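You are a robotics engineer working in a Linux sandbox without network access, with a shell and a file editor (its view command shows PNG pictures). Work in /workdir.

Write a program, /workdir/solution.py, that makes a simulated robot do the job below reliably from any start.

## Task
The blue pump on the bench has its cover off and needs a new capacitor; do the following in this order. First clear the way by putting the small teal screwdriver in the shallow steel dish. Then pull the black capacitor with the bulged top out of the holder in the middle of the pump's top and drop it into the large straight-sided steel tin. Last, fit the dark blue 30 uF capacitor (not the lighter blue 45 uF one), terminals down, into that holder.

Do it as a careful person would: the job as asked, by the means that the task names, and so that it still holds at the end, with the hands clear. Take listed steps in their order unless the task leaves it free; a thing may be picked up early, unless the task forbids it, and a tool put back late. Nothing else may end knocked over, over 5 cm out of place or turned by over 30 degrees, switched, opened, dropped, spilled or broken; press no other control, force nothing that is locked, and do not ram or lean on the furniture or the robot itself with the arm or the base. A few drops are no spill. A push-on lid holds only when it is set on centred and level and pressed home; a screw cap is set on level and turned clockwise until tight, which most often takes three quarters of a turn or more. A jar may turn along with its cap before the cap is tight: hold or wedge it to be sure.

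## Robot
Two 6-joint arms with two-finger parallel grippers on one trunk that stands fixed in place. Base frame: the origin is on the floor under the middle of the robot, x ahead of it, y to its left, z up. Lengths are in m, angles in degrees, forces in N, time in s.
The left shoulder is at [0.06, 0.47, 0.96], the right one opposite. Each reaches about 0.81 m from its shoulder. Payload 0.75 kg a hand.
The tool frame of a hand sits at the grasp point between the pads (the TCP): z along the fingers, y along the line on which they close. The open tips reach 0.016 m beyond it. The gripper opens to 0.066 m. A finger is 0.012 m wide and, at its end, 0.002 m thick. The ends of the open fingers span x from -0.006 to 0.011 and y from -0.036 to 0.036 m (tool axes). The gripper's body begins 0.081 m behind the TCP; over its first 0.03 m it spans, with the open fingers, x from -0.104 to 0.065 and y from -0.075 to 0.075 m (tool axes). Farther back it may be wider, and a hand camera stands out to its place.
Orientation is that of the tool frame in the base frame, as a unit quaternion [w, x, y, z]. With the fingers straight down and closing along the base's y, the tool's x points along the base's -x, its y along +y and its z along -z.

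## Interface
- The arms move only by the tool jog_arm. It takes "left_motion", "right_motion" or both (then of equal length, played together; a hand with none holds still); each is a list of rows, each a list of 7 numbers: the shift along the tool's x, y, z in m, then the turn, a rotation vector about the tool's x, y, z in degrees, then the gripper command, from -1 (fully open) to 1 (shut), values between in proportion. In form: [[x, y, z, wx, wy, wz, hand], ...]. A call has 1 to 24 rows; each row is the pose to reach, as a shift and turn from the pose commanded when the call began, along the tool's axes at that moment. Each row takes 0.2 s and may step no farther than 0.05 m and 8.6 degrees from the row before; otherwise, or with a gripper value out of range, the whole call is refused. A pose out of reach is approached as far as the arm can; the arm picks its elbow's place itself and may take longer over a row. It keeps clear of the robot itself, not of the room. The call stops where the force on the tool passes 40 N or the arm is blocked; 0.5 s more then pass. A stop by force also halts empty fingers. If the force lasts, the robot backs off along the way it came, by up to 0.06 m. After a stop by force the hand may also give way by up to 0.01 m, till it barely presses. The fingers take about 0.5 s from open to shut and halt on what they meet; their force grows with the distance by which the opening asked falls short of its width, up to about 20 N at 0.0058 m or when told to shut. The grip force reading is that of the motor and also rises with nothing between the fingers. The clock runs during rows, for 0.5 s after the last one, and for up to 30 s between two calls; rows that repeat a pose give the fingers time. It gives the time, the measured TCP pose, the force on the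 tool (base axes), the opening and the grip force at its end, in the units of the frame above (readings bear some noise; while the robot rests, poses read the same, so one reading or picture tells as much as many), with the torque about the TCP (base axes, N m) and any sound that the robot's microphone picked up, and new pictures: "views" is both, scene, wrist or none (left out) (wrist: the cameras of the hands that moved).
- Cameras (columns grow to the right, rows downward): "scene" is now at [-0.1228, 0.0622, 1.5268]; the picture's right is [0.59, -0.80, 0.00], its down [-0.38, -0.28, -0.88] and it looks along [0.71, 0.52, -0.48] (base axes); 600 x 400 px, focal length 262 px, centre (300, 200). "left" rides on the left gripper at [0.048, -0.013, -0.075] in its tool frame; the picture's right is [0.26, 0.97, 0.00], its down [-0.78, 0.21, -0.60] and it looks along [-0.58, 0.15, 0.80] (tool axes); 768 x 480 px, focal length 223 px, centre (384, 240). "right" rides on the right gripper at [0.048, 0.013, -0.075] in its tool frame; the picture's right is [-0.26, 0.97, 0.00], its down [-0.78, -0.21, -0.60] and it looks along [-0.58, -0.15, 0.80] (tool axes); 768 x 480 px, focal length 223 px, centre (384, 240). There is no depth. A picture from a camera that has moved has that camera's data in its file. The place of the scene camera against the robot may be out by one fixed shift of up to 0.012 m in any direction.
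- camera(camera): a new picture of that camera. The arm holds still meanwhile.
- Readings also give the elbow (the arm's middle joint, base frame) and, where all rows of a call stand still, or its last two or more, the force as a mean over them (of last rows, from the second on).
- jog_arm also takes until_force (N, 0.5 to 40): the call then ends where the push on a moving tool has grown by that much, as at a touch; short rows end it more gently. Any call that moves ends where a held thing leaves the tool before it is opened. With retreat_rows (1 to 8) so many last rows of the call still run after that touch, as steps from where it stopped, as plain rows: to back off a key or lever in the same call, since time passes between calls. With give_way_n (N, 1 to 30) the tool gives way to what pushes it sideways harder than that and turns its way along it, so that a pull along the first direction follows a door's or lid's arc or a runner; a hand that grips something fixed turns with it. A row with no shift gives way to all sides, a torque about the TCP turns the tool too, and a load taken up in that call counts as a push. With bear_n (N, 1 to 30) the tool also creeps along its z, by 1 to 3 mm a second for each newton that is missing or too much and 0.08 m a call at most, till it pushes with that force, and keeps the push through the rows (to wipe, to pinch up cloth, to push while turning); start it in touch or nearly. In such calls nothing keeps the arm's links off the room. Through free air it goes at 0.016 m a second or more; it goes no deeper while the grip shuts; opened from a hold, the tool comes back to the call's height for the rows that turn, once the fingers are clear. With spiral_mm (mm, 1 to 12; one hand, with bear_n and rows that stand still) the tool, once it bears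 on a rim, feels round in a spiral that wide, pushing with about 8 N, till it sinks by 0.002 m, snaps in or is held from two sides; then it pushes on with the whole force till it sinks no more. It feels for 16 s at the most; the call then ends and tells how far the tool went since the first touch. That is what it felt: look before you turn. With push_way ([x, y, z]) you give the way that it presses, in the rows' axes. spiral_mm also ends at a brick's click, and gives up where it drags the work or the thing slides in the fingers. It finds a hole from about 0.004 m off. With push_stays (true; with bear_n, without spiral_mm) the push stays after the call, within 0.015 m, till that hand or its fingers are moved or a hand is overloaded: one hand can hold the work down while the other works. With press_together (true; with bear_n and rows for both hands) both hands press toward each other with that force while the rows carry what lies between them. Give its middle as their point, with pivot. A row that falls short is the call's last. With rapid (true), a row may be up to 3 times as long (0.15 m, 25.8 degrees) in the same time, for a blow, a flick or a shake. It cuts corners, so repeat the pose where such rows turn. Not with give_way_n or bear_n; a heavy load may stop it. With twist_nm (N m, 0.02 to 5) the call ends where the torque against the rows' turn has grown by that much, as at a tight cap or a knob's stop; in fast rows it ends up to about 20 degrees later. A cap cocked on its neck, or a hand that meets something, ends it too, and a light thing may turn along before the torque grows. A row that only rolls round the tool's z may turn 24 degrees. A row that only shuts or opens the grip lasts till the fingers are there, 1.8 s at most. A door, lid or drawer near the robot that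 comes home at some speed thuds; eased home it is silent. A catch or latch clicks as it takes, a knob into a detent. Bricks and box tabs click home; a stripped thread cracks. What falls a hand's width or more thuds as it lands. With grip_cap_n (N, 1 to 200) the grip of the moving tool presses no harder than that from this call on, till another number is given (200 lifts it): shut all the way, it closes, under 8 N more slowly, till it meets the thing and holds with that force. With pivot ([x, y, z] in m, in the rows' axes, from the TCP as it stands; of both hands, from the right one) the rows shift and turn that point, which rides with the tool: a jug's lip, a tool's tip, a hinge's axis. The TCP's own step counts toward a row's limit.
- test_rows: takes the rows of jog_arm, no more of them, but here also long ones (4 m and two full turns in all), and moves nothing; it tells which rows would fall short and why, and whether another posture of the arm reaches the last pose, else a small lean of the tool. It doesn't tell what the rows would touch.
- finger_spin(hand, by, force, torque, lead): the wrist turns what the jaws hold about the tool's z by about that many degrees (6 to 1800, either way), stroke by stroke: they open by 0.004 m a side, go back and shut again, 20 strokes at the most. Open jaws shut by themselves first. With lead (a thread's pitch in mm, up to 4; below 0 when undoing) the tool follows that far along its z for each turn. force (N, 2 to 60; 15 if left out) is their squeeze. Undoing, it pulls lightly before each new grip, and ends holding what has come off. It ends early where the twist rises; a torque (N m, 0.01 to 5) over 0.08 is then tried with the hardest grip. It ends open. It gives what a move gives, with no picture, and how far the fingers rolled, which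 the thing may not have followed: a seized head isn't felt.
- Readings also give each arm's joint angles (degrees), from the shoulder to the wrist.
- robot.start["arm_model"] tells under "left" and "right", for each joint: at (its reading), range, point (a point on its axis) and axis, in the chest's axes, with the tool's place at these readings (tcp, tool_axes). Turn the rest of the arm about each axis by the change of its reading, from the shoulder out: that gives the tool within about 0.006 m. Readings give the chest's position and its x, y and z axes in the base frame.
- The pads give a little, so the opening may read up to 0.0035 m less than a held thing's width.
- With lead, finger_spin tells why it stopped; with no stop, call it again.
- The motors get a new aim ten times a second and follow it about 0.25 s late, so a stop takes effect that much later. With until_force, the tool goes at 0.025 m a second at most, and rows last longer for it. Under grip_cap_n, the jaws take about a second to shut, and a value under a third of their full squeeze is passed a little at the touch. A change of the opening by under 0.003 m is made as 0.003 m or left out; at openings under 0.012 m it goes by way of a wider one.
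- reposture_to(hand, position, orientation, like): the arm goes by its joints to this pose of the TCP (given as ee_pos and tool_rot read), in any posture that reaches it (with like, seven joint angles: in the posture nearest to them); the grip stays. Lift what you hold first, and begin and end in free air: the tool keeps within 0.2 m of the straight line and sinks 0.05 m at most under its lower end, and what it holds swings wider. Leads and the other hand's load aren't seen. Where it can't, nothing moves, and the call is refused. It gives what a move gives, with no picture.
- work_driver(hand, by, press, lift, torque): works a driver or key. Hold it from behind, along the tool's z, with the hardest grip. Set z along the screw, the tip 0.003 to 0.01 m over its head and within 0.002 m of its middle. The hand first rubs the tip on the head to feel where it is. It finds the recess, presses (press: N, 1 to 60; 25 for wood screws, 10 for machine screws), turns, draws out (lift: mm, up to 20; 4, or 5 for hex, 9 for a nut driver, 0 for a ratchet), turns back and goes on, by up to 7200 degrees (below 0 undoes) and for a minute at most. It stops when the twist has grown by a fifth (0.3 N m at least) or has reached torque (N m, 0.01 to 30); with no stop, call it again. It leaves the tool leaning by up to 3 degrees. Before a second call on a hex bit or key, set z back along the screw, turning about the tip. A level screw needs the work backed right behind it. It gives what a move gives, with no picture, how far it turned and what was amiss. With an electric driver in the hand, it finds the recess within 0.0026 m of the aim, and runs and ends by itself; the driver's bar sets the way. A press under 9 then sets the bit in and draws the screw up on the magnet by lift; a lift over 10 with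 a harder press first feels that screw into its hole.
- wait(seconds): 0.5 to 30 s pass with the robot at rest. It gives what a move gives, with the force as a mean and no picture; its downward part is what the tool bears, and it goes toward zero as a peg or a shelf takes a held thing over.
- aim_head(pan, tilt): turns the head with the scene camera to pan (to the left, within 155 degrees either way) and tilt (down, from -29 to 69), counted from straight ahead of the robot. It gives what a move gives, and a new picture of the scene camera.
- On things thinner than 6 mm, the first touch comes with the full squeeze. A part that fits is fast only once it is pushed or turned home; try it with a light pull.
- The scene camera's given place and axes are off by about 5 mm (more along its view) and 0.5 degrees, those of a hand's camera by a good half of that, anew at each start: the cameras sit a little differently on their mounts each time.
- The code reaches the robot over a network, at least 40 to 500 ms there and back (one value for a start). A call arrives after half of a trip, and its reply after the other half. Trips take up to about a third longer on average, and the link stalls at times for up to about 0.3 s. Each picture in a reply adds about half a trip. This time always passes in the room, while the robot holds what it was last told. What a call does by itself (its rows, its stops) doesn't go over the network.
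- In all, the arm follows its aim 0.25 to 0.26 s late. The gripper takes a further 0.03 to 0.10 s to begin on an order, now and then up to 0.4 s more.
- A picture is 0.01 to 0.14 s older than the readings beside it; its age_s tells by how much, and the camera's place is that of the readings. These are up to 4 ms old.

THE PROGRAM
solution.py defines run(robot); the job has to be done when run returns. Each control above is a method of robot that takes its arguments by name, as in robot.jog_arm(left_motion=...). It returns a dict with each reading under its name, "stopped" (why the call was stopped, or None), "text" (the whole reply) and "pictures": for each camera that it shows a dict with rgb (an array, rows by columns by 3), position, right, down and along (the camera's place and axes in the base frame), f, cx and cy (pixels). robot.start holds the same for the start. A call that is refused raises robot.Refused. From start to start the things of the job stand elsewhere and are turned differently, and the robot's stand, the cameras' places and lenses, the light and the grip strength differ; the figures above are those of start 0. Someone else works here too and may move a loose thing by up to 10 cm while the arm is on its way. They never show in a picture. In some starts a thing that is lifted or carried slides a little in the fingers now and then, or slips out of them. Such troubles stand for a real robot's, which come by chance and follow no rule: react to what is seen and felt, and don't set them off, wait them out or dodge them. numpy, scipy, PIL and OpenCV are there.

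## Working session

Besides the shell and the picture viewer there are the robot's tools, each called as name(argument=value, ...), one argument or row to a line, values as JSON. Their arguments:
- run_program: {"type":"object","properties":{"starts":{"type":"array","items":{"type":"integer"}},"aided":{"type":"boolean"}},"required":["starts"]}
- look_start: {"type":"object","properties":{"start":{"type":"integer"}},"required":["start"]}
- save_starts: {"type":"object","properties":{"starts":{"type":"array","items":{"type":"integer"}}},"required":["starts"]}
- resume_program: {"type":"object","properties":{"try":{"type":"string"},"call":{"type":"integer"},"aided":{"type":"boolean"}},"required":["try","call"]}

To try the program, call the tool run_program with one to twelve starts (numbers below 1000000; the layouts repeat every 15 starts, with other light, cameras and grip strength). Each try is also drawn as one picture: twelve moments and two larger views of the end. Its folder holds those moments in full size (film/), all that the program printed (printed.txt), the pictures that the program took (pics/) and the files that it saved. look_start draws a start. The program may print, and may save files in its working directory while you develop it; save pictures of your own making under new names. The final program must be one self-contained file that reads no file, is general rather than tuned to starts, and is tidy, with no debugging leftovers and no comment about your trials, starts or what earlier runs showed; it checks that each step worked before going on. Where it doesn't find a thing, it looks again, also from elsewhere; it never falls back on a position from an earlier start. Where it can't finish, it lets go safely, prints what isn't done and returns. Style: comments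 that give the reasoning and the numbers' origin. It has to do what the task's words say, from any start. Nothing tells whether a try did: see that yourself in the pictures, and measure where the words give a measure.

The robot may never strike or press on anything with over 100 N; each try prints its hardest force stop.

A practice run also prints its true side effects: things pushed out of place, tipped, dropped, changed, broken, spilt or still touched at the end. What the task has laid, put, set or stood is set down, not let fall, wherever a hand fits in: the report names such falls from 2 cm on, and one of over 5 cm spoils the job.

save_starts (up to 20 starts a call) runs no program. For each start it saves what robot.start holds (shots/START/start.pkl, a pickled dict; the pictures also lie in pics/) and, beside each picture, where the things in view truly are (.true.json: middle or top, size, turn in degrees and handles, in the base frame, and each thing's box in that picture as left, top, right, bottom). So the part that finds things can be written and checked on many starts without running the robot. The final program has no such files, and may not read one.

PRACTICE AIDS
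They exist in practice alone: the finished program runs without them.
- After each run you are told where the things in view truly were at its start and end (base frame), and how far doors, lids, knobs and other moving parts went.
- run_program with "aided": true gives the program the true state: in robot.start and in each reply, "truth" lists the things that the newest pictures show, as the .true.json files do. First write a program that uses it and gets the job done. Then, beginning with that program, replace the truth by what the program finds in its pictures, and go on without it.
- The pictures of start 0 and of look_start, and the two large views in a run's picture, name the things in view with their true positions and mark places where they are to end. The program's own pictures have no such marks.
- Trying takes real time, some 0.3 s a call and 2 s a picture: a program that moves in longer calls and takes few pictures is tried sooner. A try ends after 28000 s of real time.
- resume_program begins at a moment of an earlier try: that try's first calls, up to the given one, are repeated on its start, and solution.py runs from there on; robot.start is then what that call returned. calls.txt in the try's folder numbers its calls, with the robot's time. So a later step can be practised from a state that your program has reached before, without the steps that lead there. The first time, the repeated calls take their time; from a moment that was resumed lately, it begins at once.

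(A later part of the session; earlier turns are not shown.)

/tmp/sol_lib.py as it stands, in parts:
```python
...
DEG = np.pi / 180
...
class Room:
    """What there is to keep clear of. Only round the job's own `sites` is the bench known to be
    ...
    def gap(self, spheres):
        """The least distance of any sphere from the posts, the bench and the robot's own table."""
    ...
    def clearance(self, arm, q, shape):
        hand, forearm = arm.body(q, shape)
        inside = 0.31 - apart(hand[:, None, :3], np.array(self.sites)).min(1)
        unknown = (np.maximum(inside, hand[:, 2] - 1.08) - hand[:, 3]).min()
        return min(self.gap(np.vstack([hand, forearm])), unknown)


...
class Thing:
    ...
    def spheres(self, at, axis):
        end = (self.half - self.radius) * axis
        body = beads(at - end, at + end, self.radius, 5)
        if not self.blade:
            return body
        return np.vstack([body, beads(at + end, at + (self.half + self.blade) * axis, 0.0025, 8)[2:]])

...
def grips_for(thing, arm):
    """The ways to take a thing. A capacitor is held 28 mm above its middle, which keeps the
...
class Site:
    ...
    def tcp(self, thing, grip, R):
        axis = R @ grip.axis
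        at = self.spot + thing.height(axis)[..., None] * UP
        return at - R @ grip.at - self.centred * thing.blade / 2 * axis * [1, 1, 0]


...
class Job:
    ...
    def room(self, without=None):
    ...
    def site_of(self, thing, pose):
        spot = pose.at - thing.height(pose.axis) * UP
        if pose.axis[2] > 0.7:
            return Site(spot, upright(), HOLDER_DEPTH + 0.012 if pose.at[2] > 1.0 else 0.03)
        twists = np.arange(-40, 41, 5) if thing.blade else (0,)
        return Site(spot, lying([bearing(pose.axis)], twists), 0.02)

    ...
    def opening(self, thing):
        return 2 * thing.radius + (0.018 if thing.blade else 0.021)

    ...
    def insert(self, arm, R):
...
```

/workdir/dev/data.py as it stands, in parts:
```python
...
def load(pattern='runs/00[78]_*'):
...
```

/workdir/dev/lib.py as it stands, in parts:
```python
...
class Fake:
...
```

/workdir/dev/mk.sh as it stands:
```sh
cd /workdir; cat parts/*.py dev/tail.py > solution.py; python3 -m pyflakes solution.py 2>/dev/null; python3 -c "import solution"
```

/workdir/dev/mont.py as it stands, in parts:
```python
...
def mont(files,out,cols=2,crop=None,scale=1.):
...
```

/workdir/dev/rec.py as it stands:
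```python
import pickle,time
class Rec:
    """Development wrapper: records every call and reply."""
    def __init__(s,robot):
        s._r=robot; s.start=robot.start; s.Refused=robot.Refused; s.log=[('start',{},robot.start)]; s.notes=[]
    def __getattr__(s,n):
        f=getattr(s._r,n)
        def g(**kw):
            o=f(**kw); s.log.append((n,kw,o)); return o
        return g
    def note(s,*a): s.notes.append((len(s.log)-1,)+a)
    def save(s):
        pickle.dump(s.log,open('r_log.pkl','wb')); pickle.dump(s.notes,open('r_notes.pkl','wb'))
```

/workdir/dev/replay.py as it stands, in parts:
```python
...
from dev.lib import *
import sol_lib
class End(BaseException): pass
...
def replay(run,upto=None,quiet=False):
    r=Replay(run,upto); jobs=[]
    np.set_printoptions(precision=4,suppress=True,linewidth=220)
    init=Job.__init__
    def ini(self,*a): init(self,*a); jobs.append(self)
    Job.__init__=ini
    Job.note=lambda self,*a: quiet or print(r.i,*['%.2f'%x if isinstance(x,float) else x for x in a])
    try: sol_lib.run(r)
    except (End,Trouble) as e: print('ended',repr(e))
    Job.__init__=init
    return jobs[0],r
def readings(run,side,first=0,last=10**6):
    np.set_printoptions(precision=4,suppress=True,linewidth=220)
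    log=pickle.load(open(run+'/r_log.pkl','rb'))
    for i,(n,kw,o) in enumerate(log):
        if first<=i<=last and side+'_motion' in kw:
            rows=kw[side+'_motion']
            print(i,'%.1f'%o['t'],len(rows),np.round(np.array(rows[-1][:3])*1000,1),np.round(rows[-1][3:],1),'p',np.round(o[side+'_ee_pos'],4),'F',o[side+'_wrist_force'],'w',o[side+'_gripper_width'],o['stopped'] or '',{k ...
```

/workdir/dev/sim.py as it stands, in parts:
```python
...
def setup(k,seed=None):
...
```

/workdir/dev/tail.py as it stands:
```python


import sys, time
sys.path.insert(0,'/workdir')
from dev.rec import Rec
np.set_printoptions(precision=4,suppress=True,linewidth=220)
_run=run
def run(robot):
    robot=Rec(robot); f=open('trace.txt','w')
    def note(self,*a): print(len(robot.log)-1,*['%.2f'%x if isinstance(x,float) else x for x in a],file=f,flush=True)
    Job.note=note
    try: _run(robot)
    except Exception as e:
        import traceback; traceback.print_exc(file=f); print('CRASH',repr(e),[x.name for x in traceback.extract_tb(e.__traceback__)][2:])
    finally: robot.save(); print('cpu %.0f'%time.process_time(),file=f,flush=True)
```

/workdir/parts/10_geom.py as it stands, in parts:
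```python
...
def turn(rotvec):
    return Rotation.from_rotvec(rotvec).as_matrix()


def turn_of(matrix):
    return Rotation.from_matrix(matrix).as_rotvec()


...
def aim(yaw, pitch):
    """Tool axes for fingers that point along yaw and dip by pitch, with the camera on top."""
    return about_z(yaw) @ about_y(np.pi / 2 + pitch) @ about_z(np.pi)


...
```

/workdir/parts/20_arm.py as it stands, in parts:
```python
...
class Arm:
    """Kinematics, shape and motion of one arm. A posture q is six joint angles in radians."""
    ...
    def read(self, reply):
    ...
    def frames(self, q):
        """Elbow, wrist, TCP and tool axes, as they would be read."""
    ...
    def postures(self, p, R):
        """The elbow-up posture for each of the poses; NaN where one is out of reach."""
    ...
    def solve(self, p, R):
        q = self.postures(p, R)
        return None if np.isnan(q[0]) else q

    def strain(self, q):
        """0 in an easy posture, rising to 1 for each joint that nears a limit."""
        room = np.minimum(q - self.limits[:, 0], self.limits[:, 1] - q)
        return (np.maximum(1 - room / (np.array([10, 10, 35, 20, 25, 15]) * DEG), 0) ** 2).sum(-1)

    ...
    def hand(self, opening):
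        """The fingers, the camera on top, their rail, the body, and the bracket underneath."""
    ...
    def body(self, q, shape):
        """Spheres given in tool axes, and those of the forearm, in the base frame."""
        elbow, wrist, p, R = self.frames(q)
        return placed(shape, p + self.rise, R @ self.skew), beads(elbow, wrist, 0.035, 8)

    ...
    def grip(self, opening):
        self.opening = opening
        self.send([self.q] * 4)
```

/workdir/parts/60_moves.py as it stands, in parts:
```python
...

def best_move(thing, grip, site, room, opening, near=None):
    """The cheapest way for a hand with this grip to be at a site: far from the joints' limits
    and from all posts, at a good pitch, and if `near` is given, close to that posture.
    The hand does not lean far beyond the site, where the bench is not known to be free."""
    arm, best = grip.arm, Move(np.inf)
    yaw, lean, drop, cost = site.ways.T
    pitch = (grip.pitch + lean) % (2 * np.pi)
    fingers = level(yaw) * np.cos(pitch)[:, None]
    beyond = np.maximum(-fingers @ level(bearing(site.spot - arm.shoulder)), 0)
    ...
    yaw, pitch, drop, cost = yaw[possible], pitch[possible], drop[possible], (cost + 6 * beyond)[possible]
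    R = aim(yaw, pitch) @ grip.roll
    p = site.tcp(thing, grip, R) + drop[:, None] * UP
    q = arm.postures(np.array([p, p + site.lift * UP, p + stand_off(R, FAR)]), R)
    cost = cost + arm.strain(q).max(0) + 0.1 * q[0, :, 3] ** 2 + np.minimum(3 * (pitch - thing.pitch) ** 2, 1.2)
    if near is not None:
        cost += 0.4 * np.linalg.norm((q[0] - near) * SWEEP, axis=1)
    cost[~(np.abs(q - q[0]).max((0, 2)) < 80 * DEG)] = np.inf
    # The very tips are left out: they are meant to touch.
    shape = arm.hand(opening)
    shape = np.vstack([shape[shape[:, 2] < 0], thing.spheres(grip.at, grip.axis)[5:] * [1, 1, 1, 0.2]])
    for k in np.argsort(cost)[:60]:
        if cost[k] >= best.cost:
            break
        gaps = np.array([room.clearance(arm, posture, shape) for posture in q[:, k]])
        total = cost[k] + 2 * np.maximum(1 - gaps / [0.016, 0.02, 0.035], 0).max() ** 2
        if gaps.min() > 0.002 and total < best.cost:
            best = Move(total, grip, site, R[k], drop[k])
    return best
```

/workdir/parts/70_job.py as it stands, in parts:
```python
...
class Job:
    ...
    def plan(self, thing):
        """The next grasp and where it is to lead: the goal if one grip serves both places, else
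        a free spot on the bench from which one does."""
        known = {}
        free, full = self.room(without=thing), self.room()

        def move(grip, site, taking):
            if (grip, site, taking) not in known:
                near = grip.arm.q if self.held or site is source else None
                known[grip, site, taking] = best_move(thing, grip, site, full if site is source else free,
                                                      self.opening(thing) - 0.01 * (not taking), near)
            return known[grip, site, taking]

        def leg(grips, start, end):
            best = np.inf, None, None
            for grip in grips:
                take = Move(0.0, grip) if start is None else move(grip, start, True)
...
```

```bash
cd /workdir && python3 - <<'EOF'
from dev.sim import *
np.set_printoptions(precision=3)
def worst(room,h):
    best=[]
    for i,po in enumerate(room.posts):
        r=Room([po],room.sites,0); g=[r.gap(s[None]) for s in h]; best.append((min(g),i,int(np.argmin(g))))
    return sorted(best)[:2]
for k,side in ((1,1),(1,0),(2,0),(10,0)):
  job,r=setup(k); thing=job.driver; arm=job.arms[side]; room=job.room(); src=job.site_of(thing,thing.pose)
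  sh=arm.hand(job.opening(thing)); sh=sh[sh[:,2]<0]; res=[]
  for g in grips_for(thing,arm):
    for yaw,lean,_,c in src.ways:
        pitch=(g.pitch+lean)%(2*np.pi)
        if abs(pitch-np.pi/2)>76*DEG: continue
        R=aim(yaw,pitch); q=arm.solve(src.tcp(thing,g,R),R)
        if q is None: continue
        res.append((room.clearance(arm,q,sh),yaw,pitch,arm.strain(q),q))
  res.sort(key=lambda x:-x[0]+.004*x[3])
  print('layout',k,arm.side,len(res))
  for gp,yaw,pitch,st,q in res[:4]:
    h=np.vstack(arm.body(q,sh)); print('  %.4f yaw %d pitch %d strain %.1f'%(gp,(yaw-job.yaw)/DEG%360,pitch/DEG,st),[('%.4f'%a,b,sh[c] if c<len(sh) else 'fore') for a,b,c in worst(room,h)])
EOF
```

```text
layout 1 right 141
  0.0057 yaw 15 pitch 33 strain 0.1 [('0.0057', 22, array([-0.005, -0.022, -0.004,  0.005])), ('0.0057', 0, array([-0.005, -0.022, -0.004,  0.005]))]
  0.0046 yaw 15 pitch 29 strain 0.0 [('0.0046', 0, array([-0.005, -0.022, -0.004,  0.005])), ('0.0057', 22, array([-0.005, -0.022, -0.004,  0.005]))]
  0.0057 yaw 10 pitch 33 strain 0.3 [('0.0057', 0, array([-0.005, -0.022, -0.004,  0.005])), ('0.0072', 22, array([-0.005, -0.022, -0.004,  0.005]))]
  0.0057 yaw 15 pitch 38 strain 0.4 [('0.0057', 22, array([-0.005, -0.022, -0.004,  0.005])), ('0.0069', 0, array([-0.005, -0.022, -0.004,  0.005]))]
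layout 1 left 206
  0.0057 yaw 4 pitch 33 strain 0.4 [('0.0057', 0, array([-0.005, -0.022, -0.004,  0.005])), ('0.0070', 7, array([-0.009,  0.026, -0.021,  0.007]))]
  0.0046 yaw 4 pitch 29 strain 0.2 [('0.0046', 0, array([-0.005, -0.022, -0.004,  0.005])), ('0.0069', 7, array([-0.009,  0.026, -0.021,  0.007]))]
  0.0069 yaw 4 pitch 38 strain 0.8 [('0.0069', 0, array([-0.005, -0.022, -0.004,  0.005])), ('0.0072', 7, array([-0.009,  0.026, -0.021,  0.007]))]
  0.0034 yaw 0 pitch 26 strain 0.0 [('0.0034', 0, array([-0.005, -0.022, -0.004,  0.005])), ('0.0035', 7, array([-0.009,  0.026, -0.021,  0.007]))]
layout 2 left 399
  0.0093 yaw 4 pitch 54 strain 0.0 [('0.0093', 22, array([-0.005, -0.022, -0.004,  0.005])), ('0.0097', 7, array([-0.009,  0.026, -0.021,  0.007]))]
  0.0096 yaw 4 pitch 58 strain 0.1 [('0.0096', 22, array([-0.005, -0.022, -0.004,  0.005])), ('0.0104', 21, array([-0.005, -0.022, -0.004,  0.005]))]
  0.0099 yaw 0 pitch 62 strain 0.2 [('0.0099', 7, array([-0.009,  0.026, -0.021,  0.007])), ('0.0104', 32, array([ 0.009, -0.022, -0.004,  0.005]))]
  0.0092 yaw 180 pitch 121 strain 0.1 [('0.0092', 7, array([ 0.01 , -0.026, -0.021,  0.007])), ('0.0107', 22, array([ 0.009, -0.022, -0.004,  0.005]))]
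layout 10 left 536
  0.0095 yaw 185 pitch 117 strain 0.0 [('0.0095', 22, array([ 0.009,  0.022, -0.004,  0.005])), ('0.0106', 21, array([ 0.009,  0.022, -0.004,  0.005]))]
  0.0094 yaw 180 pitch 117 strain 0.0 [('0.0094', 33, array([-0.012,  0.028, -0.03 ,  0.009])), ('0.0105', 32, array([-0.007,  0.024, -0.013,  0.006]))]
  0.0105 yaw 4 pitch 65 strain 0.3 [('0.0105', 22, array([-0.005, -0.022, -0.004,  0.005])), ('0.0107', 21, array([-0.005, -0.022, -0.004,  0.005]))]
  0.0093 yaw 185 pitch 114 strain 0.0 [('0.0093', 33, array([-0.012,  0.028, -0.03 ,  0.009])), ('0.0099', 22, array([ 0.009,  0.022, -0.004,  0.005]))]
```

```bash
cd /workdir && python3 - <<'EOF'
s=open('parts/60_moves.py').read()
s=s.replace("def best_move(thing, grip, site, room, opening, near=None):","def best_move(thing, grip, site, room, shape, near=None):")
i=s.index("    # The very tips are left out"); j=s.index("    for k in np.argsort")
s=s[:i]+s[j:]
open('parts/60_moves.py','w').write(s)
s=open('parts/70_job.py').read()
s=s.replace('''                known[grip, site, taking] = best_move(thing, grip, site, full if site is source else free,
                                                      self.opening(thing) - 0.01 * (not taking), near)
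''','''                shape = hands[grip.arm]
                if not taking:
                    shape = np.vstack([shape, thing.spheres(grip.at, grip.axis)[5:] * [1, 1, 1, 0]])
                known[grip, site, taking] = best_move(thing, grip, site, full if site is source else free, shape, near)
''')
s=s.replace('''        free, full = self.room(without=thing), self.room()
''','''        free, full = self.room(without=thing), self.room()
        # The very tips are left out: they are meant to touch.
        hands = {arm: arm.hand(self.opening(thing)) for arm in self.arms}
        hands = {arm: shape[shape[:, 2] < 0] for arm, shape in hands.items()}
''')
open('parts/70_job.py','w').write(s)
EOF
timeout 550 python3 -m dev.sim; sh dev/mk.sh
```

```text
0 scr l 60/53>108/53 1.2+0.3 d0 | bul l 66/35>-84/35 0.2+0.7 d30 | 30  l 102/31>72/31 0.3+0.1 d0 rows 282 cpu 6
1 scr r 15/33>-42/44 1.9+0.5 d0 | bul r 59/20>-66/35 1.4+0.9 d30 | 30  r -24/40>42/40 0.5+0.4 via [0.37 0.13] | 30  l 36/27>-59/27 0.3+0.1 d0 rows 493 cpu 18
2 scr l 4/42>6/52 0.9+0.3 d0 | bul l -17/35>-72/35 0.2+1.0 d30 | 30  r 90/31>29/31 0.4+0.2 via [0.37 0.12] | 30  l 36/27>-54/27 0.3+0.1 d0 rows 438 cpu 10
3 scr r 15/33>138/44 1.9+0.5 d0 | bul r 59/20>114/35 1.4+0.9 d30 | 30  r 96/31>29/31 0.3+0.2 via [0.36 0.1 ] | 30  l 29/27>-59/27 0.3+0.1 d0 rows 561 cpu 20
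4 scr l 4/49>36/49 0.6+0.3 d0 | bul l 0/35>-72/35 0.2+0.8 d30 | 30  l 36/35>-36/35 1.0+0.1 d0 rows 242 cpu 5
5 scr l 60/53>108/53 1.2+0.3 d0 | bul l 66/35>90/35 0.2+0.7 d30 | 30  l -6/40>66/40 1.0+0.2 d0 rows 280 cpu 7
6 scr l 4/46>-18/56 0.8+0.3 d0 | bul l -12/35>-36/35 0.2+0.7 d30 | 30  l 12/-27>18/-27 3.2+1.3 d0 rows 268 cpu 4
7 scr l 49/58>96/58 0.4+0.3 d0 | bul l 96/35>-78/35 0.3+0.7 d30 | 30  l 78/31>18/31 0.4+0.1 d0 rows 292 cpu 7
8 scr l 60/53>90/53 1.2+0.3 d0 | bul l 66/35>-90/35 0.2+0.7 d30 | 30  l 84/31>72/31 0.4+0.1 d0 rows 290 cpu 6
9 scr l 4/53>36/53 0.5+0.3 d0 | bul l 29/35>-96/35 0.3+0.7 d30 | 30  l -18/40>-36/40 0.6+0.2 d0 rows 233 cpu 4
10 scr l 49/53>96/53 0.6+0.3 d0 | bul l 78/40>66/40 0.3+0.7 d30 | 30  l 42/40>29/40 0.6+0.2 d0 rows 297 cpu 4
11 scr l 49/58>102/58 0.4+0.3 d0 | bul l 96/35>-90/35 0.3+0.7 d30 | 30  l 96/31>18/31 0.4+0.1 d0 rows 281 cpu 7
12 scr l 4/42>-29/52 0.9+0.3 d0 | bul l -17/35>36/35 0.2+0.1 via [0.38 0.1 ] | bul r 102/40>-54/40 0.3+0.7 d30 | 30  l -6/40>-48/40 0.6+0.2 d0 rows 419 cpu 14
13 scr l 55/53>102/53 0.8+0.3 d0 | bul l 59/35>-72/35 0.2+0.7 d30 | 30  l 0/44>66/44 0.8+0.3 d0 rows 273 cpu 6
14 scr r 10/38>-47/48 1.8+0.4 d0 | bul r 54/20>102/35 1.3+0.9 d30 | 30  r -48/-19>29/-19 1.8+2.6 d0 rows 408 cpu 9
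```

run_program(
  starts=[5,9,7],
)

```text
start 5: the program ran to its end; ended at 163 s after 105 calls; force stops 0; side effects: none; picture: runs/012_start5/film.png
truly, at the start (base frame, m): small screwdriver middle [0.321, 0.775, 1.1], turned -135.0 degrees; nut dish middle [0.344, 0.594, 0.801], turned -47.0 degrees; bulged capacitor middle [0.318, 0.841, 1.094], turned 175.0 degrees; scrap tin middle [0.522, 0.502, 0.825], turned -53.0 degrees; new dark blue thirty microfarad capacitor middle [0.503, 0.655, 0.822], turned 116.0 degrees; blue submersible pump middle [0.292, 0.87, 0.947], turned 135.0 degrees; blue pump cord middle [0.226, 1.003, 0.897]; blue pump plug middle [0.005, 1.065, 0.95], turned 135.0 degrees
truly, at the end (base frame, m): small screwdriver middle [0.341, 0.596, 0.801], turned -75.0 degrees; nut dish middle [0.344, 0.594, 0.801], turned -47.0 degrees; bulged capacitor middle [0.527, 0.493, 0.829], turned 58.0 degrees; scrap tin middle [0.522, 0.502, 0.825], turned -53.0 degrees; new dark blue thirty microfarad capacitor middle [0.319, 0.84, 1.091], turned 135.0 degrees; blue submersible pump middle [0.292, 0.87, 0.947], turned 135.0 degrees; blue pump cord middle [0.226, 1.003, 0.897]; blue pump plug middle [0.005, 1.065, 0.95], turned 135.0 degrees
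truly, parts that move: blue pump impeller turns from 0 (shut) to 360 (open) degrees: 0 at the start, 0 to 0 on the way, 0 at the end; vice jaw slides from 0 (shut) to 80 (open) mm: 0 at the start, 0 to 0 on the way, 0 at the end; inner race of the new bearing turns from 0 (shut) to 360 (open) degrees: -0 at the start, -0 to -0 on the way, -0 at the end
the left arm was stopped: stopped in row 1 (left hand): the held thing left the tool; the commanded pose is now the measured one

start 9: the program ran to its end; ended at 131 s after 90 calls; force stops 0; side effects: none; picture: runs/012_start9/film.png
truly, at the start (base frame, m): small screwdriver middle [0.475, 0.221, 1.1], turned 180.0 degrees; nut dish middle [0.369, 0.075, 0.801], turned -165.0 degrees; bulged capacitor middle [0.52, 0.27, 1.094], turned 130.0 degrees; scrap tin middle [0.399, -0.112, 0.825], turned 71.0 degrees; new dark blue thirty microfarad capacitor middle [0.568, 0.01, 0.822], turned -115.0 degrees; vice jaw middle [0.42, -0.505, 0.85], slid to 0.0 (shut 0.0, open 0.08); vice screw bar middle [0.42, -0.58, 0.826], turned to -0.0 degrees (shut 0.0, open 200.0); blue submersible pump middle [0.522, 0.309, 0.947], turned 90.0 degrees; blue pump cord middle [0.569, 0.45, 0.897]
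truly, at the end (base frame, m): small screwdriver middle [0.368, 0.076, 0.801], turned -145.0 degrees; nut dish middle [0.369, 0.075, 0.801], turned -165.0 degrees; bulged capacitor middle [0.41, -0.132, 0.832], turned 73.0 degrees; scrap tin middle [0.399, -0.112, 0.825], turned 71.0 degrees; new dark blue thirty microfarad capacitor middle [0.507, 0.268, 1.121], turned -102.0 degrees; blue pump plug middle [0.456, 0.65, 0.95], turned 90.0 degrees; vice jaw middle [0.42, -0.505, 0.85], slid to 0.0 (shut 0.0, open 0.08); blue pump cord middle [0.569, 0.45, 0.897]; blue submersible pump middle [0.522, 0.309, 0.947], turned 90.0 degrees; vice screw bar middle [0.42, -0.58, 0.826], turned to -0.0 degrees (shut 0.0, open 200.0)
truly, parts that move: vice jaw slides from 0 (shut) to 80 (open) mm: 0 at the start, 0 to 0 on the way, 0 at the end; vice screw bar turns from 0 (shut) to 200 (open) degrees: -0 at the start, -0 to -0 on the way, -0 at the end; blue pump impeller turns from 0 (shut) to 360 (open) degrees: 0 at the start, 0 to 0 on the way, 0 at the end

start 7: the program ran to its end; ended at 63 s after 46 calls; force stops 0; side effects: bench pump capacitor is still touched; bench pump capacitor does not stay where it was left; picture: runs/012_start7/film.png
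truly, at the start (base frame, m): small screwdriver middle [0.392, 0.705, 1.1], turned -135.0 degrees; nut dish middle [0.428, 0.541, 0.801], turned 135.0 degrees; bulged capacitor middle [0.389, 0.771, 1.094], turned 175.0 degrees; scrap tin middle [0.604, 0.417, 0.825], turned -47.0 degrees; new dark blue thirty microfarad capacitor middle [0.576, 0.675, 0.822], turned -158.0 degrees; blue submersible pump middle [0.363, 0.8, 0.947], turned 135.0 degrees
truly, at the end (base frame, m): small screwdriver middle [0.417, 0.538, 0.801], turned -89.0 degrees; nut dish middle [0.428, 0.541, 0.801], turned 135.0 degrees; bulged capacitor middle [0.271, 1.106, 0.945], turned 178.0 degrees; scrap tin middle [0.604, 0.417, 0.825], turned -47.0 degrees; new dark blue thirty microfarad capacitor middle [0.576, 0.675, 0.822], turned -158.0 degrees; blue pump cord middle [0.296, 0.933, 0.897]; cover nut middle [0.396, 1.23, 0.784], turned 135.0 degrees; cover nut middle [0.424, 1.202, 0.784], turned 135.0 degrees; oil jug middle [0.037, 1.097, 0.838], turned 135.0 degrees; green test key middle [0.085, 1.259, 0.836], slid to -0.0 (shut 0.0, open 0.004); cover nut middle [0.424, 1.259, 0.784], turned 135.0 degrees; cover nut middle [0.453, 1.23, 0.784], turned 135.0 degrees; blue pump cover middle [0.566, 1.061, 0.832], turned 135.0 degrees; rusty blanking plate middle [0.166, 1.368, 0.784], turned 135.0 degrees; blue submersible pump middle [0.363, 0.8, 0.947], turned 135.0 degrees; spanner middle [0.495, 1.344, 0.784], turned 135.0 degrees
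truly, parts that move: blue pump impeller turns from 0 (shut) to 360 (open) degrees: 0 at the start, 0 to 0 on the way, 0 at the end; green test key slides from 0 (shut) to 4 (open) mm: -0 at the start, -0 to -0 on the way, -0 at the end
the tin is not seen
CRASH Trouble('the tin is not seen') ['deliver', 'carry', 'see_vessel']
```

```bash
cd /workdir && cat > dev/tail.py <<'EOF'


import sys, time
sys.path.insert(0,'/workdir')
from dev.rec import Rec, fmt
_run=run
def run(robot):
    robot=Rec(robot); f=open('trace.txt','w')
    def note(self,*a): print(len(robot.log)-1,*map(fmt,a),file=f,flush=True)
    Job.note=note
    try: _run(robot)
    except Exception as e:
        import traceback; traceback.print_exc(file=f); print('CRASH',repr(e),[x.name for x in traceback.extract_tb(e.__traceback__)][2:])
    finally: robot.save(); print('cpu %.0f'%time.process_time(),file=f,flush=True)
EOF
cat >> dev/rec.py <<'EOF'
import numpy as np
def fmt(x):
    if isinstance(x,(float,np.floating)): return '%.2f'%x
    if isinstance(x,np.ndarray): return '['+' '.join('%.4f'%v for v in x.ravel())+']'
    if isinstance(x,(list,tuple)): return '('+' '.join(map(fmt,x))+')'
    if hasattr(x,'fit'): return fmt((x.fit,x.at,x.axis))
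    return str(x)
EOF
sed -i "s/print(r.i,\*\['%.2f'%x if isinstance(x,float) else x for x in a\])/print(r.i,*map(fmt,a))/; s/^import sol_lib/import sol_lib\nfrom dev.rec import fmt/" dev/replay.py
cat >> dev/replay.py <<'EOF'
def pics(run,calls,**kw):
    """Montage of the pictures returned by these calls (negative: counted among the pictures from the end)."""
    log=pickle.load(open(run+'/r_log.pkl','rb')); has=[i for i,l in enumerate(log) if l[2].get('pictures')]; ims=[]
    for c in calls:
        c=has[c] if c<0 else c
        a=np.array(list(log[c][2]['pictures'].values())[0]['rgb']).copy()
        x,y=(kw.get('crop') or (0,0))[:2]
        cv2.putText(a,str(c),(x+4,y+18),0,.6,(0,255,0),2); ims.append(a)
    mont(ims,'/workdir/pics/m.png',**kw)
EOF
head -3 runs/012_start7/trace.txt | cut -c1-150; tail -n 22 runs/012_start9/trace.txt | cut -c1-200; python3 - <<'EOF'
from dev.replay import *
readings('runs/012_start9','left',76)
pics('runs/012_start9',range(-9,0),cols=3,crop=(130,0,640,330),scale=1.05)
EOF
```

```text
1 survey dish 0.55 [0.4563 0.5594 0.812 ]
1 survey tin 0.34 [0.268  1.2033 0.87  ]
1 survey [(np.float64(0.7732919254658385), array([0.6217, 0.7075, 0.8225]), array([0., 0., 1.])), (np.float64(0.6435331230283912), array([0.649 , 0.72
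44 load 0.6156082 [-0.0248  0.0004  0.0217] [ 0.7567 -0.0187 -0.6536]
44 tin 0.32 0.90607476 [ 0.3914 -0.121   0.8701]
51 plan 0.89 0.70 0.20 left 40.00 True [0.5209 0.2615 1.049 ] 0.00
53 30 uF capacitor [(np.float32(0.8741226), array([ 0.5628, -0.0011,  0.8177]), array([-0.0211, -0.0068,  0.9998])), (np.float32(0.6042996), array([ 0.5976, -0.019 ,  0.7441]), array([-0.8497,  0.5272
53 plan 0.73 0.53 0.20 left 40.00 True [0.5209 0.2615 1.049 ] 0.00
56 30 uF capacitor [(np.float32(0.9129455), array([ 0.5625, -0.0041,  0.8251]), array([0.0106, 0.0007, 0.9999])), (np.float32(0.45143718), array([ 0.5868, -0.0177,  0.7832]), array([-0.9514,  0.3077, 
59 30 uF capacitor [(np.float32(0.8568644), array([ 0.5636, -0.0029,  0.8233]), array([ 0.0073, -0.0121,  0.9999])), (np.float32(0.34988645), array([ 0.5837, -0.0198,  0.7811]), array([-0.908 ,  0.418
66 load 0.8034387 [-0.0167  0.0039  0.0155] [ 0.7726 -0.0012 -0.6349]
66 plan 0.42 0.00 0.42 left 39.42 True [0.5209 0.2615 1.049 ] 0.00
68 load 0.5134518 [-0.0194  0.0036  0.0143] [ 0.7586  0.0085 -0.6515]
68 deck 0.46 0.7647064 [0.5192 0.2595 1.1029] [-0.0211  0.0099  0.9997]
68 plan 0.35 0.00 0.35 left 40.65 True [0.5167 0.2607 1.049 ] 0.00
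70 load 0.626128 [-0.0188  0.0039  0.0144] [ 0.7421  0.0071 -0.6703]
70 deck 0.42 0.7594343 [0.5198 0.2617 1.0932] [ 0.0207 -0.0008  0.9998]
70 insert [-0.002  -0.0016  0.0007]
73 load 0.7941035 [-0.0187  0.0034  0.0139] [ 0.74    0.0138 -0.6725]
73 deck 0.36 0.68132865 [0.5216 0.2622 1.0921] [ 0.0062 -0.0091  0.9999]
73 insert [-0.0006  0.0004  0.0068]
78 load 0.8042369 [-0.0187  0.0033  0.0133] [ 0.742   0.012  -0.6703]
78 deck 0.33 0.6718561 [0.5222 0.2612 1.0933] [0.0008 0.0048 1.    ]
78 insert [-0.0006  0.0008 -0.0001]
cpu 15
76 109.7 1 [ 1.7 -0.6 -1.3] [ 0.   0.4 -0.6  1. ] p [0.5237 0.2656 1.1751] F [12.0, -9.0, 4.6] w 0.0367  
77 110.8 1 [-0.5 -1.4 -1. ] [ 0.2 -0.2  0.3  1. ] p [0.5227 0.2667 1.1755] F [17.1, -13.6, 8.5] w 0.0367  
79 112.5 1 [-6.   7.3  9.3] [ 0.6 -0.5  0.9  1. ] p [0.5219 0.2674 1.1769] F [-12.6, 12.9, -12.8] w 0.0367  
80 113.5 1 [0.1 3.2 1.3] [-0.5  0.1  0.1  1. ] p [0.5239 0.2659 1.1758] F [-15.2, 11.9, -13.2] w 0.0367  
82 119.4 23 [0. 0. 0.] [0. 0. 0. 1.] p [0.5265 0.2638 1.1651] F [-4.9, 4.6, 0.9] w 0.0367  {'bear_n': 3}
84 122.0 4 [0. 0. 0.] [ 0.   0.   0.  -0.6] p [0.5264 0.2638 1.1652] F [4.6, -3.8, 4.5] w 0.0528  
85 123.9 5 [ 23.1  -7.  -66.7] [-0.7  0.7 -1.  -0.6] p [0.4945 0.2505 1.2015] F [-0.3, 1.0, -8.7] w 0.0528  
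86 125.1 1 [ 7.6  0.6 -5.2] [-1.3  1.6 -1.3 -0.6] p [0.4943 0.2515 1.213 ] F [7.3, -5.6, 1.6] w 0.0528  
88 127.5 6 [  9.2   6.7 -56.7] [ 1.2 -0.7  1.3 -0.6] p [0.4532 0.2369 1.2686] F [-11.3, 15.2, -17.9] w 0.0528  
90 130.8 10 [  -6.3 -232.1   84.8] [ -8.  -19.7 -40.4  -0.6] p [0.4253 0.4728 1.2039] F [11.3, -0.4, 11.4] w 0.0528  
```

View /workdir/pics/m.png

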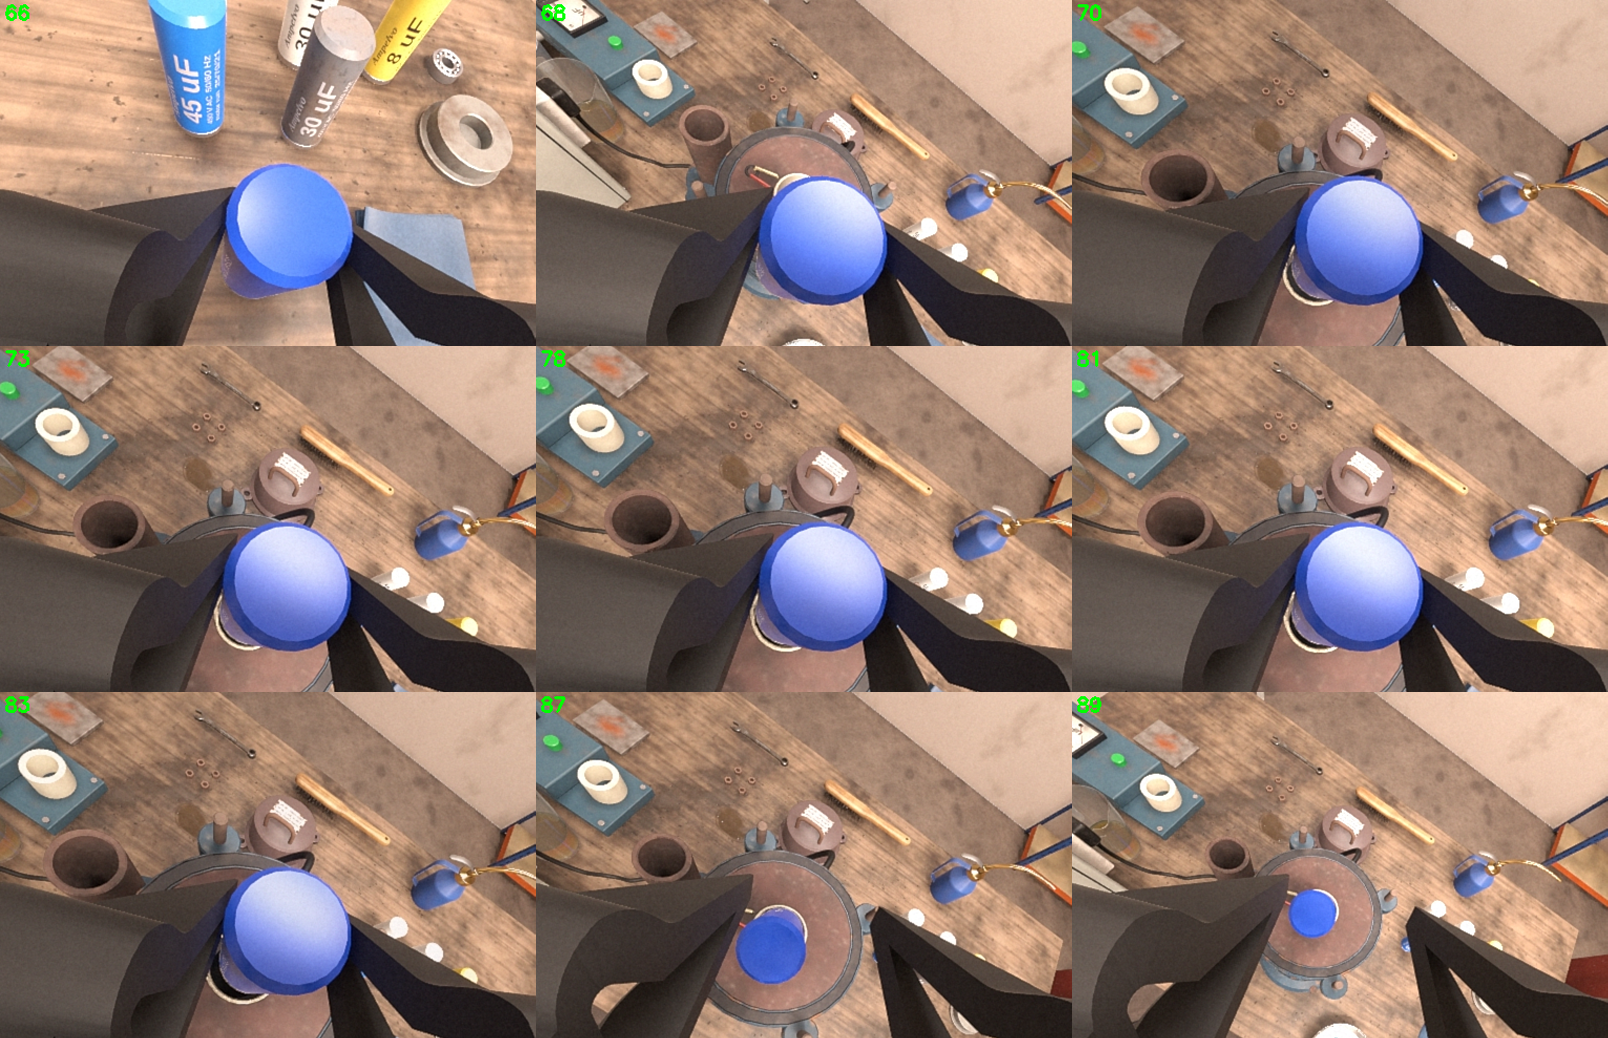

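```bash
cd /workdir && cat > dev/t12.py <<'EOF'
from dev.replay import *
np.set_printoptions(precision=2,suppress=True,linewidth=200)
def jac(arm,q):
    p,R=arm.frames(q)[2:]; J=np.zeros((6,6))
    for i in range(6):
        p1,R1=arm.frames(q+1e-5*np.eye(6)[i])[2:]; J[:,i]=np.r_[p1-p,turn_of(R1@R.T)]/1e-5
    return J
for run in sys.argv[1:]:
  log=pickle.load(open(run+'/r_log.pkl','rb'))
  for side in ('left','right'):
    arm=Arm(Fake(log[0][2]),side); rows=[]
    for i,(n,kw,o) in enumerate(log):
        if side+'_motion' in kw:
            q0=arm.q.copy(); arm.read(o); tau=-jac(arm,arm.q).T@np.r_[o[side+'_wrist_force'],o[side+'_moment']]
            rows.append((arm.q-q0,tau))
    if not rows: continue
    d,tau=np.array(rows).transpose(1,0,2)
    print(run,side,' | '.join('%.2f %.2f'%(np.median(tau[d[:,j]>.3*DEG,j]),np.median(tau[d[:,j]<-.3*DEG,j])) for j in range(6)))
    print('     spread',' | '.join('%.2f %.2f'%(np.std(tau[d[:,j]>.3*DEG,j]),np.std(tau[d[:,j]<-.3*DEG,j])) for j in range(6)))
EOF
python3 -m dev.t12 runs/012_* runs/008_* 2>/dev/null
```

```text
runs/012_start5 left 0.40 -0.15 | 1.62 -1.45 | 2.36 -2.77 | -0.06 0.10 | -0.27 0.37 | 0.00 0.00
     spread 0.66 0.79 | 1.58 2.08 | 1.15 2.13 | 0.50 0.37 | 1.84 1.46 | 0.06 0.05
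runs/012_start7 left 0.56 0.19 | 2.20 0.52 | 2.92 -4.44 | -0.24 0.14 | -1.07 0.77 | 0.01 0.03
     spread 0.59 0.49 | 1.97 1.94 | 1.35 2.83 | 0.26 0.49 | 1.74 1.35 | 0.05 0.04
runs/012_start9 left 0.71 -0.26 | 0.24 -1.37 | 3.00 -4.07 | -0.38 0.53 | -0.54 0.58 | -0.00 -0.01
     spread 1.59 2.20 | 2.16 2.34 | 1.25 2.73 | 0.49 0.67 | 2.98 1.79 | 0.05 0.06
runs/008_start1 left 0.60 -1.54 | -1.75 0.51 | 4.02 -5.55 | 0.28 0.14 | -1.08 1.34 | 0.03 0.02
     spread 0.83 1.03 | 1.94 1.39 | 3.07 1.31 | 0.24 0.40 | 3.17 3.77 | 0.03 0.06
runs/008_start1 right 0.70 -0.41 | 1.10 -1.77 | 3.52 nan | -0.07 0.28 | -1.19 0.52 | 0.04 0.04
     spread 0.29 0.92 | 1.51 1.34 | 0.85 nan | 0.31 0.41 | 1.39 1.11 | 0.05 0.02
runs/008_start14 left -0.29 -1.41 | -1.35 -0.22 | 3.60 -4.78 | 0.06 0.04 | 1.13 -1.00 | -0.04 0.04
     spread 0.71 1.92 | 1.38 1.51 | 3.37 3.24 | 0.21 0.14 | 4.05 4.49 | 0.06 0.05
runs/008_start14 right 0.49 -0.72 | 2.16 -1.53 | 2.80 nan | 0.00 0.24 | -0.41 0.46 | -0.03 0.05
     spread 0.13 0.64 | 0.82 1.60 | 0.66 nan | 0.25 0.32 | 1.13 0.68 | 0.07 0.04
runs/008_start19 left 0.16 -0.66 | -0.58 -0.20 | 2.93 -4.68 | -0.12 0.46 | -2.81 0.62 | -0.03 0.06
     spread 0.96 0.52 | 1.97 2.52 | 1.44 0.50 | 0.37 0.36 | 0.71 2.34 | 0.04 0.02
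runs/008_start30 left 0.37 -0.10 | 1.17 -0.52 | 2.46 -3.18 | -0.15 0.20 | -0.16 0.27 | -0.02 0.03
     spread 0.41 0.59 | 1.53 1.69 | 1.10 3.24 | 0.25 0.23 | 1.78 1.34 | 0.04 0.07
runs/008_start33 left 0.06 -1.41 | -0.21 0.78 | 4.34 -5.19 | 0.22 -0.06 | 1.18 0.30 | -0.00 0.02
     spread 0.88 1.81 | 2.68 0.33 | 1.63 3.80 | 0.31 0.27 | 3.39 3.21 | 0.04 0.07
runs/008_start33 right 0.52 -0.48 | 1.74 -1.26 | 2.65 -4.58 | 0.08 -0.11 | 0.68 0.58 | 0.01 0.08
     spread 0.20 0.58 | 1.77 1.42 | 0.76 0.67 | 0.22 0.32 | 1.65 1.05 | 0.07 0.06
runs/008_start38 left 0.14 0.24 | 1.74 -0.47 | 2.60 -2.85 | -0.16 0.10 | -0.18 0.57 | -0.02 0.03
     spread 0.41 0.36 | 1.40 1.60 | 0.84 2.29 | 0.29 0.30 | 1.44 0.95 | 0.06 0.06
runs/008_start42 left 0.17 -1.17 | -0.20 0.46 | 4.20 -3.54 | 0.18 0.18 | -0.43 0.66 | 0.00 0.00
     spread 0.66 1.01 | 1.94 0.31 | 1.58 3.12 | 0.33 0.33 | 2.83 2.69 | 0.06 0.04
runs/008_start42 right -0.07 0.11 | 2.37 -0.17 | 3.50 -6.19 | -0.17 -0.34 | 0.98 0.61 | 0.05 0.05
     spread 0.63 0.52 | 2.16 0.03 | 0.96 1.03 | 0.37 0.35 | 1.70 2.57 | 0.07 0.05
runs/008_start51 left 0.61 -1.33 | 1.23 0.51 | 3.33 -4.57 | 0.07 -0.26 | -1.09 0.73 | -0.02 0.03
     spread 0.93 0.80 | 2.24 2.57 | 1.96 4.17 | 0.37 0.23 | 3.38 2.47 | 0.04 0.03
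runs/008_start51 right 0.25 nan | 2.46 nan | 3.00 nan | -0.12 nan | nan 0.71 | 0.14 0.06
     spread 0.28 nan | 0.25 nan | 0.22 nan | 0.14 nan | nan 0.15 | 0.03 0.00
```

```bash
cd /workdir && cat > dev/t13.py <<'EOF'
from dev.replay import *
np.set_printoptions(precision=2,suppress=True,linewidth=200,sign=' ')
run,side,a,b=sys.argv[1],sys.argv[2],int(sys.argv[3]),int(sys.argv[4])
log=pickle.load(open(run+'/r_log.pkl','rb'))
arm=Arm(Fake(log[0][2]),side); arm.limits=arm.limits+[-.05,.05]; p,R=arm.p,arm.R
for i,(n,kw,o) in enumerate(log):
    if side+'_motion' in kw:
        row=np.array(kw[side+'_motion'][-1]); c0=arm.postures(p,R); q0=arm.q.copy(); p=p+R@row[:3]; R=R@turn(row[3:6]*DEG); arm.read(o); c=arm.postures(p,R)
        if a<=i<=b: print(i,'dcmd',(c-c0)/DEG,'dq',(arm.q-q0)/DEG,'lead',(c-arm.q)/DEG)
        if o['stopped'] or 'bear_n' in kw: p,R=arm.p,arm.R
EOF
python3 -m dev.t13 runs/012_start9 left 54 82; python3 -m dev.t13 runs/012_start5 left 76 98
```

```text
54 dcmd [ -1.22  13.55 -11.39   7.6    5.28 -11.02] dq [ -0.85  13.49  -9.92   8.19   4.58 -11.81] lead [-0.31  0.24 -2.23 -0.78  0.95  1.34]
55 dcmd [-0.25  0.02 -0.67 -0.61  0.29  0.9 ] dq [-0.22  0.48 -1.52 -0.86  0.71  1.28] lead [-0.33 -0.23 -1.38 -0.53  0.53  0.96]
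57 dcmd [ 2.18  7.18 -8.36 -2.68 -1.7   3.74] dq [ 1.78  7.13 -8.39 -2.81 -1.55  3.97] lead [ 0.07 -0.17 -1.35 -0.4   0.37  0.73]
58 dcmd [ 0.24 -0.03  0.82  0.53  0.58 -0.6 ] dq [ 0.26  0.15 -0.03  0.42  0.33 -0.69] lead [ 0.05 -0.35 -0.5  -0.29  0.63  0.81]
60 dcmd [ 0.67  2.63 -4.5  -2.76  0.6   4.09] dq [ 0.64  2.52 -3.55 -2.04  0.69  3.4 ] lead [ 0.08 -0.24 -1.44 -1.01  0.54  1.5 ]
61 dcmd [ 0.03 -0.07 -0.29 -0.53 -0.51  0.49] dq [ 0.07 -0.02 -0.36 -1.12 -0.23  1.24] lead [ 0.04 -0.29 -1.37 -0.42  0.26  0.75]
62 dcmd [-0.04  0.37  0.75  1.26 -0.25 -1.54] dq [ 0.09  0.19  0.23  0.93 -0.67 -1.27] lead [-0.08 -0.1  -0.85 -0.1   0.68  0.48]
63 dcmd [ 0.  0.  0.  0.  0.  0.] dq [ 0.01  0.27  0.13  0.15  0.37 -0.19] lead [-0.09 -0.37 -0.98 -0.25  0.31  0.67]
64 dcmd [-0.03 -4.39 -1.08 -3.33  2.36  4.31] dq [-0.   -1.98 -0.11 -2.87  1.56  3.78] lead [-0.12 -2.78 -1.95 -0.72  1.12  1.2 ]
65 dcmd [-0.   -0.72 -0.6  -0.49  0.4   0.59] dq [ 0.02 -0.8  -0.56 -0.67  0.8   0.79] lead [-0.14 -2.69 -1.98 -0.54  0.72  0.99]
67 dcmd [ -0.53 -39.36   3.66   1.08  54.23   1.28] dq [ -0.81 -41.13   3.91   0.34  54.23   1.23] lead [ 0.14 -0.92 -2.22  0.19  0.72  1.05]
69 dcmd [ 11.83  -0.82   8.61  -6.35 -18.01   4.62] dq [ 12.03  -0.32   7.64  -6.29 -17.81   4.79] lead [-0.05 -1.42 -1.26  0.13  0.52  0.87]
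71 dcmd [ 0.9   2.88 -3.39 -2.45  2.27  3.39] dq [ 0.87  1.01 -2.38 -2.42  1.9   3.44] lead [-0.03  0.45 -2.27  0.09  0.89  0.82]
72 dcmd [ 0.01  0.15 -0.34 -0.04 -0.07 -0.05] dq [ 0.16  0.33 -0.68 -0.46  0.08  0.48] lead [-0.18  0.26 -1.93  0.51  0.74  0.29]
74 dcmd [-0.03 -0.12  2.14  0.55 -1.1  -1.35] dq [-0.01  0.04  1.46  0.67 -0.83 -1.65] lead [-0.21  0.1  -1.25  0.39  0.47  0.59]
75 dcmd [-0.06 -1.68  0.01 -0.5  -0.01  0.71] dq [ 0.03 -0.01  0.06 -0.5  -0.01  0.95] lead [-0.3  -1.57 -1.31  0.39  0.48  0.35]
76 dcmd [-0.08 -0.12 -0.03  0.4  -0.   -0.63] dq [-0.03  0.02 -0.08  0.26 -0.13 -0.61] lead [-0.35 -1.72 -1.26  0.53  0.6   0.33]
77 dcmd [-0.05 -0.14  0.05 -0.06  0.4   0.38] dq [ 0.05 -0.34  0.39 -0.06 -0.1  -0.14] lead [-0.44 -1.52 -1.61  0.53  1.11  0.85]
79 dcmd [-0.    1.91 -0.95 -0.06  0.09  0.27] dq [-0.02 -0.11 -0.11  0.04  0.25  0.17] lead [-0.42  0.49 -2.45  0.42  0.95  0.95]
80 dcmd [ 0.01  0.32 -0.24 -0.11 -0.56  0.08] dq [-0.01  0.41 -0.29  0.13 -0.2   0.22] lead [-0.4   0.41 -2.39  0.18  0.59  0.81]
82 dcmd [ 0.  0.  0.  0.  0.  0.] dq [-0.16 -0.96  4.24  1.54 -3.82 -3.55] lead [-0.25  1.37 -6.63 -1.36  4.41  4.36]
76 dcmd [ 1.16  1.69 -1.91  0.79 -0.66  0.44] dq [ 1.07  1.85 -1.8   1.49 -0.53 -0.72] lead [ 0.17 -0.35 -0.45 -0.49  0.23  0.53]
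77 dcmd [ 0.08  0.47 -0.1   0.22 -0.11 -0.37] dq [-0.04  0.48 -0.22  0.31  0.12 -0.39] lead [ 0.28 -0.35 -0.33 -0.58 -0.    0.55]
78 dcmd [ 0.  0.  0.  0.  0.  0.] dq [ 0.12 -0.01 -0.03  0.07 -0.17  0.  ] lead [ 0.16 -0.35 -0.3  -0.64  0.17  0.55]
79 dcmd [-0.01 -6.12 -0.65 -7.03  0.64  8.66] dq [ 0.08 -3.9  -0.48 -7.24  0.18  8.62] lead [ 0.08 -2.56 -0.46 -0.44  0.63  0.6 ]
80 dcmd [-0.08 -0.55  0.03  0.49  0.16 -0.31] dq [-0.02 -0.65 -0.1  -0.02  0.43  0.24] lead [ 0.02 -2.46 -0.33  0.07  0.36  0.04]
82 dcmd [ 28.76 -32.88 -32.98 -55.19  38.15  88.87] dq [ 28.81 -35.2  -33.55 -55.74  38.76  89.09] lead [-0.04 -0.15  0.24  0.61 -0.25 -0.18]
84 dcmd [ 6.73  9.23 -1.35 -3.2  -9.31  2.47] dq [ 6.67  9.21 -0.19 -3.08 -9.67  2.6 ] lead [ 0.02 -0.13 -0.93  0.49  0.12 -0.31]
86 dcmd [-0.86  1.45 -2.14  2.39  3.14 -7.13] dq [-0.52  1.65 -2.27  2.12  2.67 -7.35] lead [-0.32 -0.33 -0.8   0.76  0.59 -0.09]
87 dcmd [-0.2  -1.91  0.75  0.09  0.04  0.57] dq [-0.16 -0.09  0.13  0.17  0.56  0.54] lead [-0.36 -2.15 -0.18  0.67  0.06 -0.06]
88 dcmd [-0.01 -0.13  0.02 -0.2  -0.93 -0.36] dq [-0.06  0.03 -0.08 -0.12 -0.65 -0.08] lead [-0.31 -2.31 -0.08  0.59 -0.21 -0.34]
89 dcmd [ 0.05 -0.15  0.1   0.01  0.52 -0.08] dq [ 0.05 -0.21  0.08 -0.39  0.1  -0.05] lead [-0.32 -2.25 -0.07  0.99  0.21 -0.37]
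90 dcmd [-0.    0.06  0.01  0.59  0.03 -0.03] dq [-0.02  0.09 -0.16  0.4   0.15 -0.08] lead [-0.29 -2.28  0.11  1.18  0.09 -0.31]
92 dcmd [ 2.66 -1.55  2.99 -5.19 -4.61 -0.21] dq [ 2.31 -1.51  2.93 -4.36 -4.48 -0.32] lead [ 0.05 -2.31  0.17  0.35 -0.03 -0.2 ]
93 dcmd [ 0.17  0.    0.09 -0.54  0.59  0.33] dq [ 0.18 -0.    0.01 -0.69  0.39  0.24] lead [ 0.04 -2.31  0.25  0.5   0.17 -0.12]
95 dcmd [ 0.46  1.88 -1.16 -0.75  0.06  0.48] dq [ 0.57 -0.03 -0.07 -0.76 -0.25  0.55] lead [-0.07 -0.4  -0.84  0.51  0.47 -0.18]
96 dcmd [-0.32  0.22 -0.49  0.05  0.31 -0.4 ] dq [-0.14  0.47 -0.97 -0.15  0.71  0.28] lead [-0.26 -0.65 -0.36  0.71  0.07 -0.87]
98 dcmd [ 0.  0.  0.  0.  0.  0.] dq [ -0.05  -0.55  11.28   2.61 -10.03  -4.59] lead [ -0.2   -0.1  -11.64  -1.9   10.1    3.72]
```

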